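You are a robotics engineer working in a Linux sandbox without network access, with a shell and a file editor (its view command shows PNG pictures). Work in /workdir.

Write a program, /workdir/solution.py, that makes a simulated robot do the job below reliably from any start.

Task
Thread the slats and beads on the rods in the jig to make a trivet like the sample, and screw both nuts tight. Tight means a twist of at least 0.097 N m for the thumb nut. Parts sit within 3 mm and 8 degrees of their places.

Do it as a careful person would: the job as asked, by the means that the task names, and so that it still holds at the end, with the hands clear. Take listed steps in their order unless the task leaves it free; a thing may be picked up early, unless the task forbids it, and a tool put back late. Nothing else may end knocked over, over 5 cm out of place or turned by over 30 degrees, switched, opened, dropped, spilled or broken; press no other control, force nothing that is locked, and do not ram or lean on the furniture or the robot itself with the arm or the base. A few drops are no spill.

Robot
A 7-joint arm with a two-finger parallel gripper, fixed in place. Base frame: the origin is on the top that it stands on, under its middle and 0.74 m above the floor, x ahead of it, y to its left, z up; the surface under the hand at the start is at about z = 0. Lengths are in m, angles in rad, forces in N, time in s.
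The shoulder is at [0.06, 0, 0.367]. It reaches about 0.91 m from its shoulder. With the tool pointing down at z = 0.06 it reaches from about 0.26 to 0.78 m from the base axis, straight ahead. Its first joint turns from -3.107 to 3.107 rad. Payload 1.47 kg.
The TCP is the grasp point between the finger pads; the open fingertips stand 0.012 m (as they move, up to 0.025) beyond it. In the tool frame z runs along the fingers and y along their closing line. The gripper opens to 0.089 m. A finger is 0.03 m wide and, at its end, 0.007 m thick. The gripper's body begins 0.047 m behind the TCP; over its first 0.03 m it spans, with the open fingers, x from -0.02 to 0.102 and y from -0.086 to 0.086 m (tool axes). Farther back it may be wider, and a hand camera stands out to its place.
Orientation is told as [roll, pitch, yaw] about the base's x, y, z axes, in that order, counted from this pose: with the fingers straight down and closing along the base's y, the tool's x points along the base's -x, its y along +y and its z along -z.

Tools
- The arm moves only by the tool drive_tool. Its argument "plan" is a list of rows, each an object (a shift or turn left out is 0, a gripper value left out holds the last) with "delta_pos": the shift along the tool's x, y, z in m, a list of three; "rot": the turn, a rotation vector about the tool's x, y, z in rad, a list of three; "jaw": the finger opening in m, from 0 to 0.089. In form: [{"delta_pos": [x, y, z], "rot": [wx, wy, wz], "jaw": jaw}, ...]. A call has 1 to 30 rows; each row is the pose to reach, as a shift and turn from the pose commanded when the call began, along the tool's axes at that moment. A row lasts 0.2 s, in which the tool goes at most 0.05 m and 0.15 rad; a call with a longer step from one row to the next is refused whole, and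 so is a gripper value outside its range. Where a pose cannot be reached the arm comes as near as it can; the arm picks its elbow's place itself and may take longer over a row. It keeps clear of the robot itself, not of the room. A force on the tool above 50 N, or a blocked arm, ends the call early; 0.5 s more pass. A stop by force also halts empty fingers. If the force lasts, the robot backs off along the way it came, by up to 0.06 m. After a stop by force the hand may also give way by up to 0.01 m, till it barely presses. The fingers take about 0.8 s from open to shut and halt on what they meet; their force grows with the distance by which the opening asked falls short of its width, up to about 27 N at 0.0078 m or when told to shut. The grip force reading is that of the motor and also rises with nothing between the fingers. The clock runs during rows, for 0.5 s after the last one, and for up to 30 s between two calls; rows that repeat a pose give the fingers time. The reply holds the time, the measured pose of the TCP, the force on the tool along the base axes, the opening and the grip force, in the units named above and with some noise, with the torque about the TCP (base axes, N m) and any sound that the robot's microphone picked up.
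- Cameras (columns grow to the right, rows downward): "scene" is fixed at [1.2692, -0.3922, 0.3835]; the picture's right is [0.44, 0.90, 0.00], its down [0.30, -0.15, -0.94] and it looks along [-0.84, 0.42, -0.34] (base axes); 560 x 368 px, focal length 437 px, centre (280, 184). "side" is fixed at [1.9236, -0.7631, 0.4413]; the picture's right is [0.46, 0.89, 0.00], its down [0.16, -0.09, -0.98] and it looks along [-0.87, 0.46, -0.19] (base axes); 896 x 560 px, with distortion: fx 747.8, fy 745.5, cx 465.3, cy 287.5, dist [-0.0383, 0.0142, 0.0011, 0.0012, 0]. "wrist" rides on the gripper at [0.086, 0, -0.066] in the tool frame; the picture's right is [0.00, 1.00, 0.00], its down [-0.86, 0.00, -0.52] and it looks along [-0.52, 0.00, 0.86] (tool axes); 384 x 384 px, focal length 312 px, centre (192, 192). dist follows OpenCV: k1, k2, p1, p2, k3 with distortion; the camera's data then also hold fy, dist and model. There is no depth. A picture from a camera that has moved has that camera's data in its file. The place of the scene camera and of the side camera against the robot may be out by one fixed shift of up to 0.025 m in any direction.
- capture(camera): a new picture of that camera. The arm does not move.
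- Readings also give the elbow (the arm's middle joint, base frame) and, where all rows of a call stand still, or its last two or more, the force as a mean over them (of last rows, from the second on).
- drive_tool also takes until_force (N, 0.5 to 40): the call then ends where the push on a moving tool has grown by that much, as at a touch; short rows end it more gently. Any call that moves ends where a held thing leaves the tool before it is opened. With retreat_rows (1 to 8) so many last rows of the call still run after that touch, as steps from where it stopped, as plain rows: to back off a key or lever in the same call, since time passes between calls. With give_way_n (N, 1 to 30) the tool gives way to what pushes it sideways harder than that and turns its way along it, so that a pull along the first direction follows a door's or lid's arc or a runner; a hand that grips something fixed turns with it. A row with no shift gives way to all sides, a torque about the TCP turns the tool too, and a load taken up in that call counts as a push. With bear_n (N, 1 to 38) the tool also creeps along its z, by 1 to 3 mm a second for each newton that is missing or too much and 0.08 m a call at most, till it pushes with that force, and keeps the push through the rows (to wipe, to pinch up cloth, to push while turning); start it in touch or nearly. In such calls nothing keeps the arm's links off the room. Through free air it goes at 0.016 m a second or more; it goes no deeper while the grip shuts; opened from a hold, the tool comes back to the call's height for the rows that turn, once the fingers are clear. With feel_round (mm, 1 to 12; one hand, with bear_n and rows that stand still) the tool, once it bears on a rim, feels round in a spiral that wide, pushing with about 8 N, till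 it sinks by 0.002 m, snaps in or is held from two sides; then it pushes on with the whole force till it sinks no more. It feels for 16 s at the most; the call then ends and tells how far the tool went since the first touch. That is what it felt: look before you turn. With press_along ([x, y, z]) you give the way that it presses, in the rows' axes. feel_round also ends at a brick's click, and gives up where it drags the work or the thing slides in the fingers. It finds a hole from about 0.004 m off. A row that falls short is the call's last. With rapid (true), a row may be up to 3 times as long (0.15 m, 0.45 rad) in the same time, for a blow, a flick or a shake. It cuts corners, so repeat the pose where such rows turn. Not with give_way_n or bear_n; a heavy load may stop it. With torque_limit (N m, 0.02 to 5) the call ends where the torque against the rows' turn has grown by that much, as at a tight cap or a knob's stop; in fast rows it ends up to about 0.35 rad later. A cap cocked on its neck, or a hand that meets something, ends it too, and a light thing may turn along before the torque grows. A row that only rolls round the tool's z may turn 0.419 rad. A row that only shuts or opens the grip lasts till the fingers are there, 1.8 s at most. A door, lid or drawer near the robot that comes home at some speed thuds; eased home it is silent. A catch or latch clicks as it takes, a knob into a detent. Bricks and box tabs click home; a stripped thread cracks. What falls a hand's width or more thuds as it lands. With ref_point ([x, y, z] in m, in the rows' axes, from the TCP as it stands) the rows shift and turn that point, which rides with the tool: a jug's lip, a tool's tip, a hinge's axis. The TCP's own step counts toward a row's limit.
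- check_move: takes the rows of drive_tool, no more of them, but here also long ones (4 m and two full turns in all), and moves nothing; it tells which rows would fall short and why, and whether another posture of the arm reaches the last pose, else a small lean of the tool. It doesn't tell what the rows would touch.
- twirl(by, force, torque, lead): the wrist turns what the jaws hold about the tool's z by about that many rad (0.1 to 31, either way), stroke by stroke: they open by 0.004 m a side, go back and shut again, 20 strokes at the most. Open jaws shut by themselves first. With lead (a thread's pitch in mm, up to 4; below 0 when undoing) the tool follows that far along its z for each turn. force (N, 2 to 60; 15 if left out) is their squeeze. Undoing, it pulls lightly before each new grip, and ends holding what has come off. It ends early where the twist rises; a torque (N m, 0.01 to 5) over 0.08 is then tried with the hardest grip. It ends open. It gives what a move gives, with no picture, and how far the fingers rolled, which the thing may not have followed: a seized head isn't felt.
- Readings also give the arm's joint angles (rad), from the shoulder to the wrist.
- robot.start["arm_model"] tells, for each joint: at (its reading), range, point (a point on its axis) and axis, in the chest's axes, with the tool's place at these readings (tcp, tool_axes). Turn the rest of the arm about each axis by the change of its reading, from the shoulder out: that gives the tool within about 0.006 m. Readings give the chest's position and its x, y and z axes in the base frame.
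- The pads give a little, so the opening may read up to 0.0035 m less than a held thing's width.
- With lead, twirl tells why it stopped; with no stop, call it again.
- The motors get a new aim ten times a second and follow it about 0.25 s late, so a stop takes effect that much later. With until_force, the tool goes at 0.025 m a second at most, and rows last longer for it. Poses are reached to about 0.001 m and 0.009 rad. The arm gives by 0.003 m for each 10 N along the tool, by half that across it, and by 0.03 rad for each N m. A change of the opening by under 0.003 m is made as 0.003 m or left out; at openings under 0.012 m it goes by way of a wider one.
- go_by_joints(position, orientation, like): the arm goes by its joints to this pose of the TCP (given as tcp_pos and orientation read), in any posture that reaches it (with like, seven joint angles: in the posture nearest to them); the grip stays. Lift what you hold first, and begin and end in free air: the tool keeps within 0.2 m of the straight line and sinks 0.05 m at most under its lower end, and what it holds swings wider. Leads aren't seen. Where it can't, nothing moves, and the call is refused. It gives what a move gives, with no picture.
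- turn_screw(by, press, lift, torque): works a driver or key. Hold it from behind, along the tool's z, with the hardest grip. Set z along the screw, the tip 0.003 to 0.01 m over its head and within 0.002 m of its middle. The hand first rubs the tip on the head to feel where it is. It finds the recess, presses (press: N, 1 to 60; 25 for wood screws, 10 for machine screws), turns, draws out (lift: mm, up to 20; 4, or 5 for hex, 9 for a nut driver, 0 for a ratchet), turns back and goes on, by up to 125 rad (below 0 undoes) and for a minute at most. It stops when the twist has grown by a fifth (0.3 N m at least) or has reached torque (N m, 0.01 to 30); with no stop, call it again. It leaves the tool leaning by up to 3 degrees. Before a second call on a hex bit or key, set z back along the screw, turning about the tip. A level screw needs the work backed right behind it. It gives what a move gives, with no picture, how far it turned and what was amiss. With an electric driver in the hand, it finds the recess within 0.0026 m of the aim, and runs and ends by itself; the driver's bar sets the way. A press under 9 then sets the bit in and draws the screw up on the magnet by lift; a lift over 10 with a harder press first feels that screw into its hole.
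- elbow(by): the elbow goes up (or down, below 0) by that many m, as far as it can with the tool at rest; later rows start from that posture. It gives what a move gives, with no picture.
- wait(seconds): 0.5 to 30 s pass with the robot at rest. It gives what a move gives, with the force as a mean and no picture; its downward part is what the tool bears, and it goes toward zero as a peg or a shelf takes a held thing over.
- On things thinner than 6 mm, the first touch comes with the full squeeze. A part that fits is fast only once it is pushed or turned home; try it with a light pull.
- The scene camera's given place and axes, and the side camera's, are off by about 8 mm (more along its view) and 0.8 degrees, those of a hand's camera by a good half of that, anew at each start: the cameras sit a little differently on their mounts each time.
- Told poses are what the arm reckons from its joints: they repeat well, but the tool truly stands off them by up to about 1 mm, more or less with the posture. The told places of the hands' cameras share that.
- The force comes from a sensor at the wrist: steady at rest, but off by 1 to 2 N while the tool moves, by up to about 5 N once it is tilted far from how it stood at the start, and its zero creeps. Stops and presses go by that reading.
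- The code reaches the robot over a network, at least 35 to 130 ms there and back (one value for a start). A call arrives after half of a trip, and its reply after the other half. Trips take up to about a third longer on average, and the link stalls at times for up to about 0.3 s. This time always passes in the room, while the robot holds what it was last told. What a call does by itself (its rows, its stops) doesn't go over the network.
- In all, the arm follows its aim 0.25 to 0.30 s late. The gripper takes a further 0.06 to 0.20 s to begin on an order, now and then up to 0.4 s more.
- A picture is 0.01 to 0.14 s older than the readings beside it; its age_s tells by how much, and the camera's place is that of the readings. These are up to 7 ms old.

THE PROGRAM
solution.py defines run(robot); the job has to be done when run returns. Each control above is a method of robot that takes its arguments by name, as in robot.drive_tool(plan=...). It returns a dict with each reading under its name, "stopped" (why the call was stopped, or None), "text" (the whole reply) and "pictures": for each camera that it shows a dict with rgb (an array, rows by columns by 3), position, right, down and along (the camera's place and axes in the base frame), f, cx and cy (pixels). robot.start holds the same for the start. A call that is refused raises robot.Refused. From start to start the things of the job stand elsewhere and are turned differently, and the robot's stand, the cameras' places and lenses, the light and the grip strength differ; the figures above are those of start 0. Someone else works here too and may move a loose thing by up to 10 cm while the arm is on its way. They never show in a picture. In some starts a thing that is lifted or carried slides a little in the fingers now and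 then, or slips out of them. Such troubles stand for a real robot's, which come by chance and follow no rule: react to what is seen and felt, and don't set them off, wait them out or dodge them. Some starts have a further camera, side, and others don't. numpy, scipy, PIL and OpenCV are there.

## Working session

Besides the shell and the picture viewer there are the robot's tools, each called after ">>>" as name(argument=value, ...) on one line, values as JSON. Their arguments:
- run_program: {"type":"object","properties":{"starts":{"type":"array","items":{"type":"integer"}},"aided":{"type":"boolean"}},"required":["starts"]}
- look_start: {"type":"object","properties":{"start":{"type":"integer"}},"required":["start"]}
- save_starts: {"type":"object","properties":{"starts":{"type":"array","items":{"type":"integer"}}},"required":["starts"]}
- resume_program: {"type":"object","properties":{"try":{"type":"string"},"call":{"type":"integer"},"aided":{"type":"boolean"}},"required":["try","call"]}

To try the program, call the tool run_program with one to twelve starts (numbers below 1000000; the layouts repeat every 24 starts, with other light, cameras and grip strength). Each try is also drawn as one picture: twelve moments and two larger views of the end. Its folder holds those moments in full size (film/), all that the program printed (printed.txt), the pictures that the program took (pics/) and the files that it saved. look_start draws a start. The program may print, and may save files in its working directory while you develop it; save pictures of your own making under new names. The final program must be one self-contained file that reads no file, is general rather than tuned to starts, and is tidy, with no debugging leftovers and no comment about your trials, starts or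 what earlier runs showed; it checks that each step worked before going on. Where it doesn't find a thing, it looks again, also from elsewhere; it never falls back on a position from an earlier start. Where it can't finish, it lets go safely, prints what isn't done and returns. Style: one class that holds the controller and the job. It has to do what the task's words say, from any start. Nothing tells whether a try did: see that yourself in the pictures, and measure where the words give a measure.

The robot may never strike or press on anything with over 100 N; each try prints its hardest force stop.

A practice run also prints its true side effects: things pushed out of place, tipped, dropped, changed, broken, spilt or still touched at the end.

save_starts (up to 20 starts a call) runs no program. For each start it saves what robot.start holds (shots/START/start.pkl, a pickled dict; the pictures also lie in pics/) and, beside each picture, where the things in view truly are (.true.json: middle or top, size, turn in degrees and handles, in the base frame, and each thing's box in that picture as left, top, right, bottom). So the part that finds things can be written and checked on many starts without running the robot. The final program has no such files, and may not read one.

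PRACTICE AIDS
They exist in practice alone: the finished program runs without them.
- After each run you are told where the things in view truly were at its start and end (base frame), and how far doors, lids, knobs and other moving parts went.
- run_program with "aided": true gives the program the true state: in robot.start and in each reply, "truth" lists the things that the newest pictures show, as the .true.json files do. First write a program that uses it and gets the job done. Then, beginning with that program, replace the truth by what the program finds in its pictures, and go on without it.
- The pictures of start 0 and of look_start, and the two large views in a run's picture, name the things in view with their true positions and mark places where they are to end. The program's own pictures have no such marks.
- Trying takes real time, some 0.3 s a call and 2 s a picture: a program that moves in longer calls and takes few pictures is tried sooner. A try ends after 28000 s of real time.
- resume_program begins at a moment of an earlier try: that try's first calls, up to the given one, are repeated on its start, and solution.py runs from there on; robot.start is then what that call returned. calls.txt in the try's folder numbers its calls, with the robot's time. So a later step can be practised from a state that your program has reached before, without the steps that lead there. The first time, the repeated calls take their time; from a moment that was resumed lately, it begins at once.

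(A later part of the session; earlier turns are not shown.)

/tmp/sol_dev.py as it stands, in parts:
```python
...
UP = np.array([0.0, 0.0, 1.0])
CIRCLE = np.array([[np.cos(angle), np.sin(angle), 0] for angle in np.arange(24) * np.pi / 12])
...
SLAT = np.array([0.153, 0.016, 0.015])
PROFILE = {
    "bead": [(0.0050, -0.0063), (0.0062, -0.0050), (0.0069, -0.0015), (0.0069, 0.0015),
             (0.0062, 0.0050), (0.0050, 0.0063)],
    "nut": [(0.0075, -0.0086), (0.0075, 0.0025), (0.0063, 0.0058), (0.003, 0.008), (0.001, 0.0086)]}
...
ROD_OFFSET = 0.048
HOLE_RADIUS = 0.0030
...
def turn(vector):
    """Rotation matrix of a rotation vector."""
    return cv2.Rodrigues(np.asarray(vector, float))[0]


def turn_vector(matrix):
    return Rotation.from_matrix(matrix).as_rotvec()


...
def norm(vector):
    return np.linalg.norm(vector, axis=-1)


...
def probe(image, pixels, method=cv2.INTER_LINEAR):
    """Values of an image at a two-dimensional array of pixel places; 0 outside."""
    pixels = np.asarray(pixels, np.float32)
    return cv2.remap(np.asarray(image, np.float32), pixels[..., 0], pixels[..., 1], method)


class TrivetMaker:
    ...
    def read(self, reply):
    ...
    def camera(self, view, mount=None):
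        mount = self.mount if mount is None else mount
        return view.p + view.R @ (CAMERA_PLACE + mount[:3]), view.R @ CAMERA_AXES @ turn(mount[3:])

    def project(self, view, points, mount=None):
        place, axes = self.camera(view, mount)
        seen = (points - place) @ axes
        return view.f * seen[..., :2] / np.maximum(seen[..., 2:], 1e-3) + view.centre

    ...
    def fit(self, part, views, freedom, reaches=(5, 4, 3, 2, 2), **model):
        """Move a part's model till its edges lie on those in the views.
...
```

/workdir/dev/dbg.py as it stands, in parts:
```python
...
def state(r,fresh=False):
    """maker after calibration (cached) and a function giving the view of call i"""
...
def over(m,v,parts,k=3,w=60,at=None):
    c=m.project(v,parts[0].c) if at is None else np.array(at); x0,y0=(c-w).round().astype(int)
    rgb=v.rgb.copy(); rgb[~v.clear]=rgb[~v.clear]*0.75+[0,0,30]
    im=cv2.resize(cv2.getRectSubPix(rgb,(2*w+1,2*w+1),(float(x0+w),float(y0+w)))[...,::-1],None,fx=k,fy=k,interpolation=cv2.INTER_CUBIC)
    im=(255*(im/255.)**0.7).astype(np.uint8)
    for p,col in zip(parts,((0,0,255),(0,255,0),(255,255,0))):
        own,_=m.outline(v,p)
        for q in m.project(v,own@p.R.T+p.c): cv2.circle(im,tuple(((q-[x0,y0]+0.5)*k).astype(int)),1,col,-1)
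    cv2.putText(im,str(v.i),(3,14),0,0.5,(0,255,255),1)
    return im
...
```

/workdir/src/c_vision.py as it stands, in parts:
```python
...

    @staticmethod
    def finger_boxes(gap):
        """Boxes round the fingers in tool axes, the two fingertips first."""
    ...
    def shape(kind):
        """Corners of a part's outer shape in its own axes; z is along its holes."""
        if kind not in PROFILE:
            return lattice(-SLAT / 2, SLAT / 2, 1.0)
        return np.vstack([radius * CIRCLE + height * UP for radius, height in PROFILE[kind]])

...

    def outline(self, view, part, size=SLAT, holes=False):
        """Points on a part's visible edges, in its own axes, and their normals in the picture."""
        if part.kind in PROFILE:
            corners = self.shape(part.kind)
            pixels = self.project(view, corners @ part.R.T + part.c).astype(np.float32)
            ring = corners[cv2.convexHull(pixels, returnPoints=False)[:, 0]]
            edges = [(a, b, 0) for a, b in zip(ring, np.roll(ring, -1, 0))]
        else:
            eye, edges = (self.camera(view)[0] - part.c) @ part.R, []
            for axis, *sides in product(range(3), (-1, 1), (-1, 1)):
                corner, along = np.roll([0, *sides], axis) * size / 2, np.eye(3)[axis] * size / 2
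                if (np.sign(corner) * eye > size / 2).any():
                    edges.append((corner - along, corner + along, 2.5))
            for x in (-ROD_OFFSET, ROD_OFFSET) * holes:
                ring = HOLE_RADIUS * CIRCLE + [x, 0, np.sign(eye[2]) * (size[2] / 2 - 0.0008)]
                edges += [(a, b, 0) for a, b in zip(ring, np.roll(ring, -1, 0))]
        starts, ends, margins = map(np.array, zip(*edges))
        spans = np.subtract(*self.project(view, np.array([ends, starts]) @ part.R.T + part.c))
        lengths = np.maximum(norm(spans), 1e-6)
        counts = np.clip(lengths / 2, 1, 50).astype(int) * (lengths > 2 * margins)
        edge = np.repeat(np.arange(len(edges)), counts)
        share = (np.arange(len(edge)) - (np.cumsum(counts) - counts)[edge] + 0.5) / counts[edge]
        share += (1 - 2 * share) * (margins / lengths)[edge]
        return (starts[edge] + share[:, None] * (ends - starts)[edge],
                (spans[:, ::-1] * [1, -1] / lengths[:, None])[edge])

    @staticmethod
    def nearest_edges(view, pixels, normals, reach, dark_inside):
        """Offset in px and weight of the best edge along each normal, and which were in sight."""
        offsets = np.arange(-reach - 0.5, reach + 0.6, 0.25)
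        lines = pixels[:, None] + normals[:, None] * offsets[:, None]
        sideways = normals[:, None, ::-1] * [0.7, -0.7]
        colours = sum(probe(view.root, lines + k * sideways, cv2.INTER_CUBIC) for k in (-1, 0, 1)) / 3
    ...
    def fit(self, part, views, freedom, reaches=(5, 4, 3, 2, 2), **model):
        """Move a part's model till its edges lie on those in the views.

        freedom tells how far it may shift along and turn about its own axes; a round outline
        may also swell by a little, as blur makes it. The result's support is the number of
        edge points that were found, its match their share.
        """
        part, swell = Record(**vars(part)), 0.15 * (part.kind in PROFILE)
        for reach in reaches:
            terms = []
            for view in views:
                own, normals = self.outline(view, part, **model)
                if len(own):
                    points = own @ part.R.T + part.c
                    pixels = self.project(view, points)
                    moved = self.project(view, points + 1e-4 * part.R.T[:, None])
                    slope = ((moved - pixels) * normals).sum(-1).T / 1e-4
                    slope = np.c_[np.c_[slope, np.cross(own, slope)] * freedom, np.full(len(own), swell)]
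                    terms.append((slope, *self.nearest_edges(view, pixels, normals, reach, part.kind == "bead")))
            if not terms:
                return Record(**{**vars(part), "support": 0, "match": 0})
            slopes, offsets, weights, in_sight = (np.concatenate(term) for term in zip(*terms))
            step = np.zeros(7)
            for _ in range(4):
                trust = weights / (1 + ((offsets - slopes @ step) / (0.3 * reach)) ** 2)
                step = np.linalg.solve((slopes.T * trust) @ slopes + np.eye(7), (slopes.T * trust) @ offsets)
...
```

View /workdir/view/dbg.png

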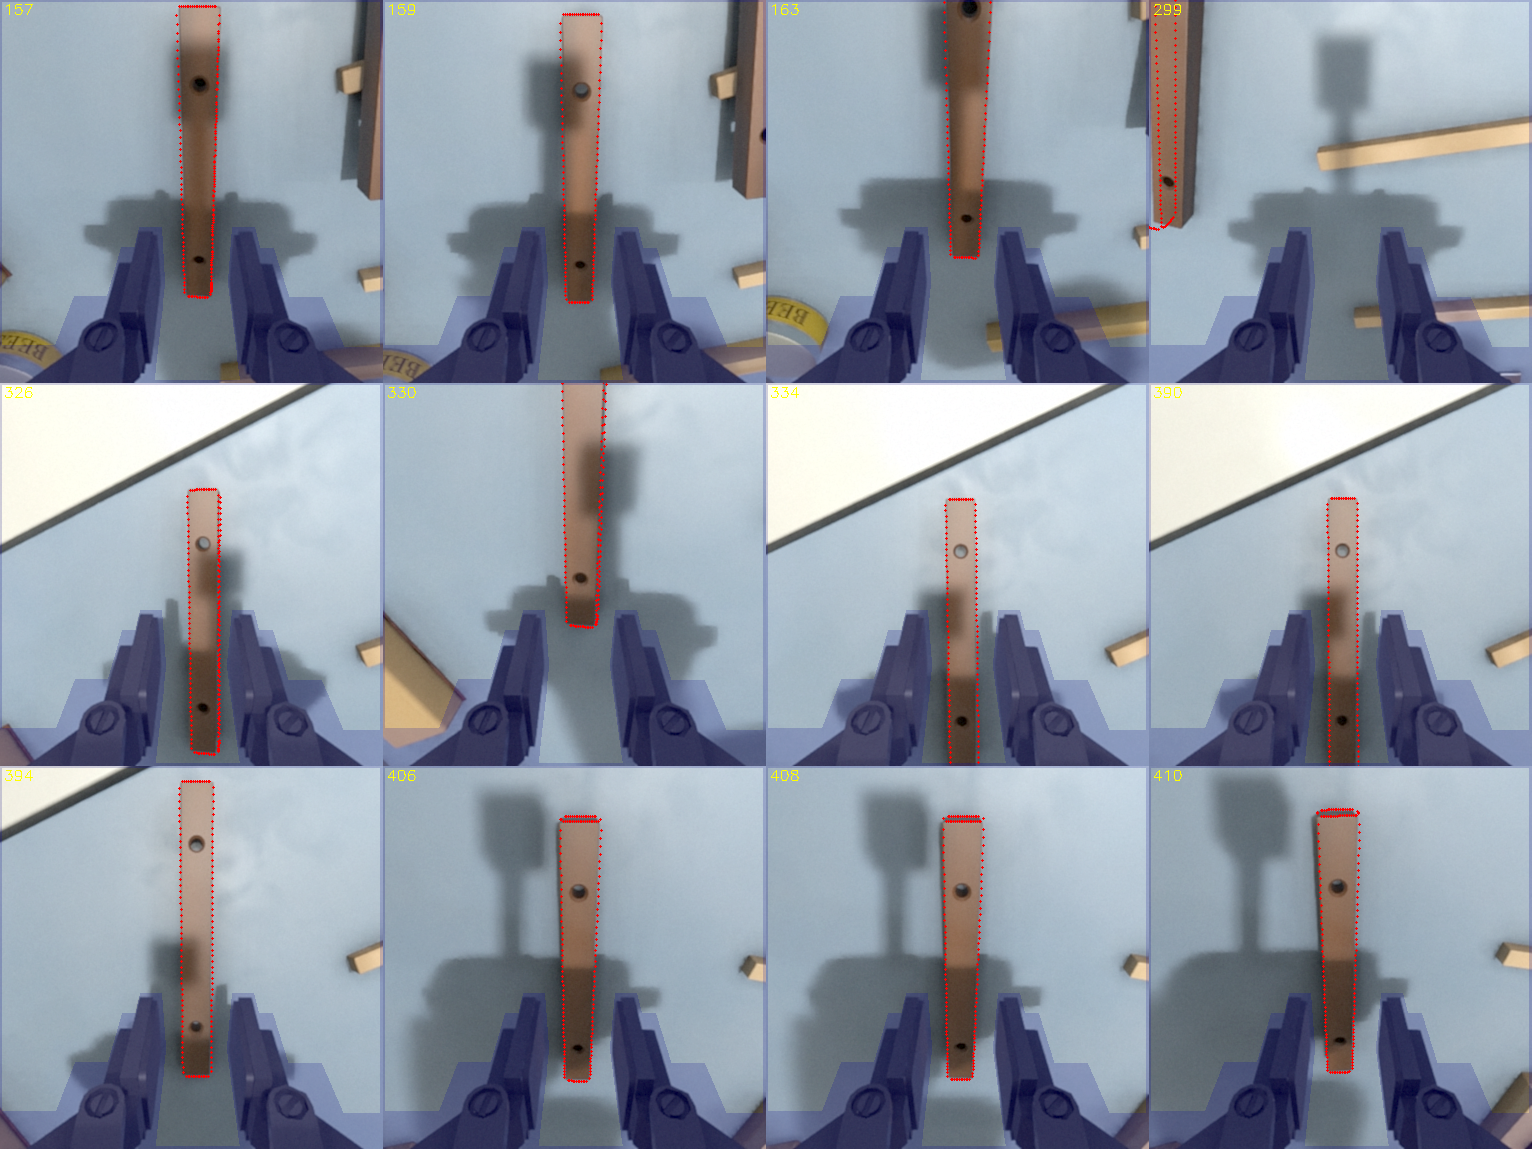

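```bash
cd /workdir/dev && cat > t13.py <<'EOF'
from dbg import *
m,view=state('013_start1')
sv=[view(i) for i in m.caps if i<=47]; sv2=[view(i) for i in m.caps if 304<=i<=322]
cases=[(93,sv),(157,sv),(159,sv),(163,sv),(175,[]),(238,sv),(326,sv2),(330,sv2),(334,sv2),(390,sv2),(394,sv2),(406,[]),(408,[]),(410,[]),(502,sv),(514,[])]
for i,vs in cases:
    v=view(i); T=[t for t in m.log[i][2].get('truth',[]) if 'slat' in t['name'] and t['centre'][2]<0.025]
    t=min(T,key=lambda t:norm(np.array(t['centre'])-v.p))
    p=Record(kind=t['name'][:4],c=np.array(t['centre']),R=turn(np.radians(t['yaw'])*UP)); p.c[2]=0.0075
    vs=[w for w in vs if probe(w.clear,m.project(w,p.c)[None,None])]
    vs=sorted(vs+[v],key=lambda w:norm(m.camera(w)[0]-p.c))[:6]
    out=f'{i} {p.kind} n{len(vs)}'
    for holes in (False,True):
        f=m.fit(p,vs,[0.01,0.01,0,0,0,0.1],holes=holes); out+=' | lev %.2f %.0f'%(f.match,f.support)
        g=Record(**vars(p)); g.c=g.c+0.01*UP; g=m.fit(g,vs,[0.01,0.01,0,0,0,0.1],holes=holes); out+=' rail %.2f'%g.match
        for roll in (-0.25,0,0.25):
            f=m.fit(Record(**{**vars(p),'R':p.R@turn([roll,0,0])}),vs,[0.01,0.01,0.01,0.1,0.1,0.1],holes=holes)
            d=np.degrees(turn_vector(p.R.T@f.R)); out+=' (%.2f z%.1f r%.0f p%.0f)'%(f.match,f.c[2]*1000,d[0],d[1])
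    print(out)
EOF
python3 t13.py
```

```text
93 pale n6 | lev 0.62 584 rail 0.45 (0.65 z5.3 r-7 p-1) (0.65 z5.3 r-7 p-1) (0.69 z5.9 r-1 p-1) | lev 0.64 784 rail 0.45 (0.65 z5.8 r-7 p-1) (0.65 z5.8 r-7 p-1) (0.69 z6.1 r-0 p-1)
157 dark n6 | lev 0.65 436 rail 0.44 (0.64 z4.5 r0 p2) (0.61 z3.8 r-0 p3) (0.67 z5.7 r7 p1) | lev 0.66 573 rail 0.43 (0.66 z6.3 r1 p0) (0.65 z6.3 r1 p0) (0.68 z6.3 r7 p0)
159 dark n6 | lev 0.64 427 rail 0.41 (0.63 z3.9 r-2 p3) (0.64 z2.0 r3 p4) (0.64 z1.9 r3 p4) | lev 0.64 556 rail 0.41 (0.64 z4.7 r-2 p2) (0.63 z4.0 r0 p3) (0.64 z3.6 r2 p3)
163 dark n6 | lev 0.63 400 rail 0.42 (0.61 z3.0 r1 p3) (0.60 z1.7 r2 p4) (0.60 z1.3 r5 p5) | lev 0.65 537 rail 0.43 (0.64 z5.5 r-2 p1) (0.63 z4.4 r0 p2) (0.64 z4.2 r1 p2)
175 dark n1 | lev 0.78 117 rail 0.65 (0.82 z3.7 r-4 p3) (0.77 z1.9 r0 p4) (0.83 z0.9 r3 p5) | lev 0.70 139 rail 0.56 (0.85 z5.7 r-2 p1) (0.85 z5.7 r-1 p1) (0.77 z6.9 r13 p0)
238 pale n6 | lev 0.84 640 rail 0.40 (0.86 z7.2 r-2 p-0) (0.86 z7.1 r-2 p-0) (0.85 z7.2 r-1 p0) | lev 0.81 813 rail 0.40 (0.82 z7.2 r-2 p-0) (0.82 z7.3 r-2 p-0) (0.81 z7.3 r-1 p-0)
326 dark n4 | lev 0.52 327 rail 0.43 (0.62 z2.2 r2 p0) (0.61 z3.0 r3 p1) (0.67 z0.9 r9 p1) | lev 0.54 429 rail 0.44 (0.61 z4.3 r2 p2) (0.60 z4.3 r3 p2) (0.60 z2.9 r11 p2)
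330 dark n4 | lev 0.56 319 rail 0.45 (0.65 z4.4 r3 p1) (0.63 z4.4 r4 p1) (0.59 z3.1 r11 p2) | lev 0.59 423 rail 0.46 (0.65 z5.0 r3 p2) (0.63 z5.0 r3 p1) (0.60 z4.6 r11 p2)
334 dark n4 | lev 0.57 312 rail 0.40 (0.71 z2.3 r1 p0) (0.71 z2.2 r1 p0) (0.70 z2.2 r4 p0) | lev 0.56 398 rail 0.40 (0.70 z2.6 r1 p0) (0.69 z2.5 r1 p0) (0.68 z2.4 r4 p0)
390 dark n4 | lev 0.58 321 rail 0.42 (0.73 z2.4 r1 p0) (0.73 z2.4 r1 p0) (0.72 z2.4 r4 p0) | lev 0.56 400 rail 0.42 (0.70 z2.7 r1 p0) (0.70 z2.7 r1 p0) (0.70 z2.5 r4 p0)
394 dark n4 | lev 0.60 343 rail 0.38 (0.73 z3.3 r2 p0) (0.73 z3.2 r2 p0) (0.73 z3.1 r4 p0) | lev 0.59 432 rail 0.39 (0.69 z3.9 r1 p0) (0.69 z3.8 r1 p0) (0.69 z3.5 r4 p0)
406 dark n1 | lev 0.81 125 rail 0.64 (0.93 z5.5 r-0 p1) (0.94 z5.6 r4 p1) (0.92 z5.5 r3 p1) | lev 0.76 153 rail 0.50 (0.85 z5.5 r-1 p1) (0.86 z5.6 r3 p1) (0.85 z5.6 r3 p1)
408 dark n1 | lev 0.81 124 rail 0.67 (0.93 z5.4 r-1 p1) (0.94 z5.2 r-0 p1) (0.94 z5.3 r3 p1) | lev 0.76 154 rail 0.51 (0.86 z5.5 r-2 p1) (0.86 z5.5 r-2 p1) (0.86 z5.5 r3 p1)
410 dark n1 | lev 0.78 124 rail 0.48 (0.90 z5.3 r1 p1) (0.89 z5.2 r1 p1) (0.74 z6.4 r7 p0) | lev 0.72 149 rail 0.39 (0.84 z5.2 r0 p1) (0.84 z5.2 r0 p1) (0.70 z5.8 r6 p0)
502 pale n6 | lev 0.69 514 rail 0.62 (0.69 z9.7 r-3 p-2) (0.69 z9.7 r-3 p-2) (0.68 z9.8 r-3 p-2) | lev 0.68 654 rail 0.59 (0.68 z8.4 r-5 p-1) (0.68 z8.0 r-4 p-1) (0.69 z8.2 r-2 p-1)
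514 pale n1 | lev 0.95 142 rail 0.46 (0.94 z7.0 r-4 p0) (0.95 z6.9 r-0 p0) (0.94 z6.9 r3 p0) | lev 0.84 167 rail 0.38 (0.86 z6.8 r-4 p1) (0.85 z6.8 r0 p1) (0.82 z6.5 r3 p1)
```

```bash
cd /workdir && python3 - <<'EOF'
s=open('src/c_vision.py').read()
a=s.index("    def outline("); b=s.index("    @staticmethod\n    def nearest_edges")
s=s[:a]+'''    def outline(self, view, part, size=SLAT, holes=False):
        """Points on a part's visible edges, in its own axes, and their normals in the picture.

        The third result is 1 for points on the silhouette, where the normals point outward.
        """
        if part.kind in PROFILE:
            corners = self.shape(part.kind)
            pixels = self.project(view, corners @ part.R.T + part.c).astype(np.float32)
            ring = corners[cv2.convexHull(pixels, returnPoints=False)[:, 0]]
            edges = [(a, b, 0, 1) for a, b in zip(ring, np.roll(ring, -1, 0))]
        else:
            eye, edges = (self.camera(view)[0] - part.c) @ part.R, []
            for axis, *sides in product(range(3), (-1, 1), (-1, 1)):
                corner, along = np.roll([0, *sides], axis) * size / 2, np.eye(3)[axis] * size / 2
                faces_seen = (np.sign(corner) * eye > size / 2).sum()
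                if faces_seen:
                    edges.append((corner - along, corner + along, 2.5, faces_seen == 1))
            for x in (-ROD_OFFSET, ROD_OFFSET) * holes:
                ring = HOLE_RADIUS * CIRCLE + [x, 0, np.sign(eye[2]) * (size[2] / 2 - 0.0008)]
                edges += [(a, b, 0, 0) for a, b in zip(ring, np.roll(ring, -1, 0))]
        starts, ends, margins, outer = map(np.array, zip(*edges))
        first, last = self.project(view, np.array([starts, ends]) @ part.R.T + part.c)
        lengths = np.maximum(norm(last - first), 1e-6)
        normals = (last - first)[:, ::-1] * [1, -1] / lengths[:, None]
        normals[(normals * (first - self.project(view, part.c))).sum(1) < 0] *= -1
        counts = np.clip(lengths / 2, 1, 50).astype(int) * (lengths > 2 * margins)
        edge = np.repeat(np.arange(len(edges)), counts)
        share = (np.arange(len(edge)) - (np.cumsum(counts) - counts)[edge] + 0.5) / counts[edge]
        share += (1 - 2 * share) * (margins / lengths)[edge]
        return starts[edge] + share[:, None] * (ends - starts)[edge], normals[edge], outer[edge]

'''+s[b:]
s=s.replace('''        freedom tells how far it may shift along and turn about its own axes; a round outline
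        may also swell by a little, as blur makes it.''','''        freedom tells how far it may shift along and turn about its own axes; its silhouette
        may also swell by a little, as blur makes it.''')
s=s.replace("part, swell = Record(**vars(part)), 0.15 * (part.kind in PROFILE)","part = Record(**vars(part))")
s=s.replace("own, normals = self.outline(view, part, **model)","own, normals, outer = self.outline(view, part, **model)")
s=s.replace("np.full(len(own), swell)]","0.15 * outer]")
open('src/c_vision.py','w').write(s)
EOF
sed -i 's/own,_=m.outline/own,_,_=m.outline/' dev/dbg.py; cd dev; python3 t13.py
```

```text
93 pale n6 | lev 0.65 613 rail 0.48 (0.65 z6.0 r-8 p-1) (0.65 z6.0 r-8 p-1) (0.69 z6.2 r-0 p-1) | lev 0.65 806 rail 0.47 (0.67 z6.4 r-8 p-0) (0.66 z6.4 r-8 p-0) (0.69 z6.5 r1 p-1)
157 dark n6 | lev 0.66 446 rail 0.44 (0.62 z4.6 r-1 p2) (0.63 z3.8 r0 p3) (0.68 z5.6 r7 p1) | lev 0.67 582 rail 0.43 (0.66 z6.5 r-0 p0) (0.67 z6.3 r0 p0) (0.68 z6.3 r7 p0)
159 dark n6 | lev 0.64 433 rail 0.41 (0.64 z4.2 r-2 p2) (0.64 z1.9 r3 p4) (0.64 z1.8 r3 p4) | lev 0.65 563 rail 0.41 (0.64 z5.0 r-3 p2) (0.63 z4.1 r0 p3) (0.64 z3.6 r2 p3)
163 dark n6 | lev 0.65 415 rail 0.42 (0.64 z4.5 r-2 p2) (0.63 z1.8 r1 p4) (0.60 z1.2 r5 p5) | lev 0.67 550 rail 0.43 (0.67 z5.8 r-2 p1) (0.65 z5.1 r-0 p1) (0.65 z4.6 r1 p2)
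175 dark n1 | lev 0.82 122 rail 0.68 (0.81 z3.4 r-4 p3) (0.79 z1.0 r-1 p5) (0.73 z6.3 r13 p1) | lev 0.74 146 rail 0.59 (0.86 z5.9 r-2 p1) (0.77 z8.8 r-1 p-0) (0.66 z7.6 r13 p0)
238 pale n6 | lev 0.84 643 rail 0.47 (0.84 z7.2 r-2 p-0) (0.86 z7.2 r-2 p-0) (0.82 z7.4 r3 p-0) | lev 0.81 817 rail 0.45 (0.82 z7.3 r-2 p-0) (0.82 z7.3 r-2 p-0) (0.81 z7.4 r1 p-0)
326 dark n4 | lev 0.52 324 rail 0.43 (0.63 z2.3 r1 p0) (0.64 z2.8 r0 p0) (0.69 z0.9 r10 p1) | lev 0.54 429 rail 0.44 (0.61 z4.4 r2 p2) (0.60 z4.3 r2 p2) (0.61 z2.6 r11 p2)
330 dark n4 | lev 0.58 329 rail 0.44 (0.65 z4.5 r3 p1) (0.63 z4.5 r4 p1) (0.59 z3.2 r11 p2) | lev 0.60 430 rail 0.45 (0.65 z5.1 r3 p1) (0.64 z5.0 r3 p1) (0.60 z4.4 r11 p2)
334 dark n4 | lev 0.58 316 rail 0.40 (0.71 z2.3 r1 p-0) (0.70 z2.1 r4 p0) (0.70 z2.2 r4 p0) | lev 0.57 408 rail 0.40 (0.69 z2.7 r0 p0) (0.69 z2.7 r0 p0) (0.68 z2.4 r4 p0)
390 dark n4 | lev 0.59 324 rail 0.42 (0.73 z2.5 r1 p0) (0.72 z2.3 r4 p0) (0.72 z2.3 r4 p0) | lev 0.57 407 rail 0.42 (0.70 z2.8 r1 p0) (0.70 z2.8 r1 p0) (0.70 z2.5 r4 p0)
394 dark n4 | lev 0.61 347 rail 0.38 (0.73 z3.2 r2 p0) (0.73 z3.2 r2 p0) (0.73 z3.1 r3 p0) | lev 0.59 438 rail 0.39 (0.69 z4.1 r1 p0) (0.69 z4.0 r1 p0) (0.69 z3.5 r3 p0)
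406 dark n1 | lev 0.92 142 rail 0.65 (0.94 z6.0 r-1 p0) (0.93 z5.9 r3 p0) (0.86 z6.1 r4 p0) | lev 0.84 170 rail 0.56 (0.86 z5.9 r-2 p1) (0.87 z5.9 r3 p1) (0.87 z5.8 r3 p1)
408 dark n1 | lev 0.94 144 rail 0.68 (0.95 z6.1 r-2 p0) (0.95 z6.1 r2 p0) (0.93 z5.8 r3 p1) | lev 0.85 171 rail 0.55 (0.87 z5.9 r-2 p1) (0.87 z5.9 r2 p1) (0.88 z5.8 r3 p1)
410 dark n1 | lev 0.86 136 rail 0.67 (0.91 z5.4 r1 p1) (0.89 z5.4 r1 p1) (0.75 z6.7 r8 p-0) | lev 0.78 160 rail 0.54 (0.84 z5.3 r1 p1) (0.84 z5.3 r1 p1) (0.73 z6.0 r8 p0)
502 pale n6 | lev 0.69 514 rail 0.69 (0.68 z13.8 r-4 p-4) (0.68 z14.0 r-4 p-4) (0.69 z18.6 r3 p-2) | lev 0.68 653 rail 0.64 (0.70 z8.6 r-3 p-1) (0.70 z8.6 r-3 p-1) (0.66 z9.2 r3 p-2)
514 pale n1 | lev 0.94 142 rail 0.64 (0.96 z6.3 r-2 p1) (0.77 z1.8 r-1 p4) (0.89 z6.3 r3 p1) | lev 0.85 168 rail 0.60 (0.81 z6.4 r-4 p1) (0.85 z6.2 r1 p1) (0.81 z6.2 r3 p1)
```

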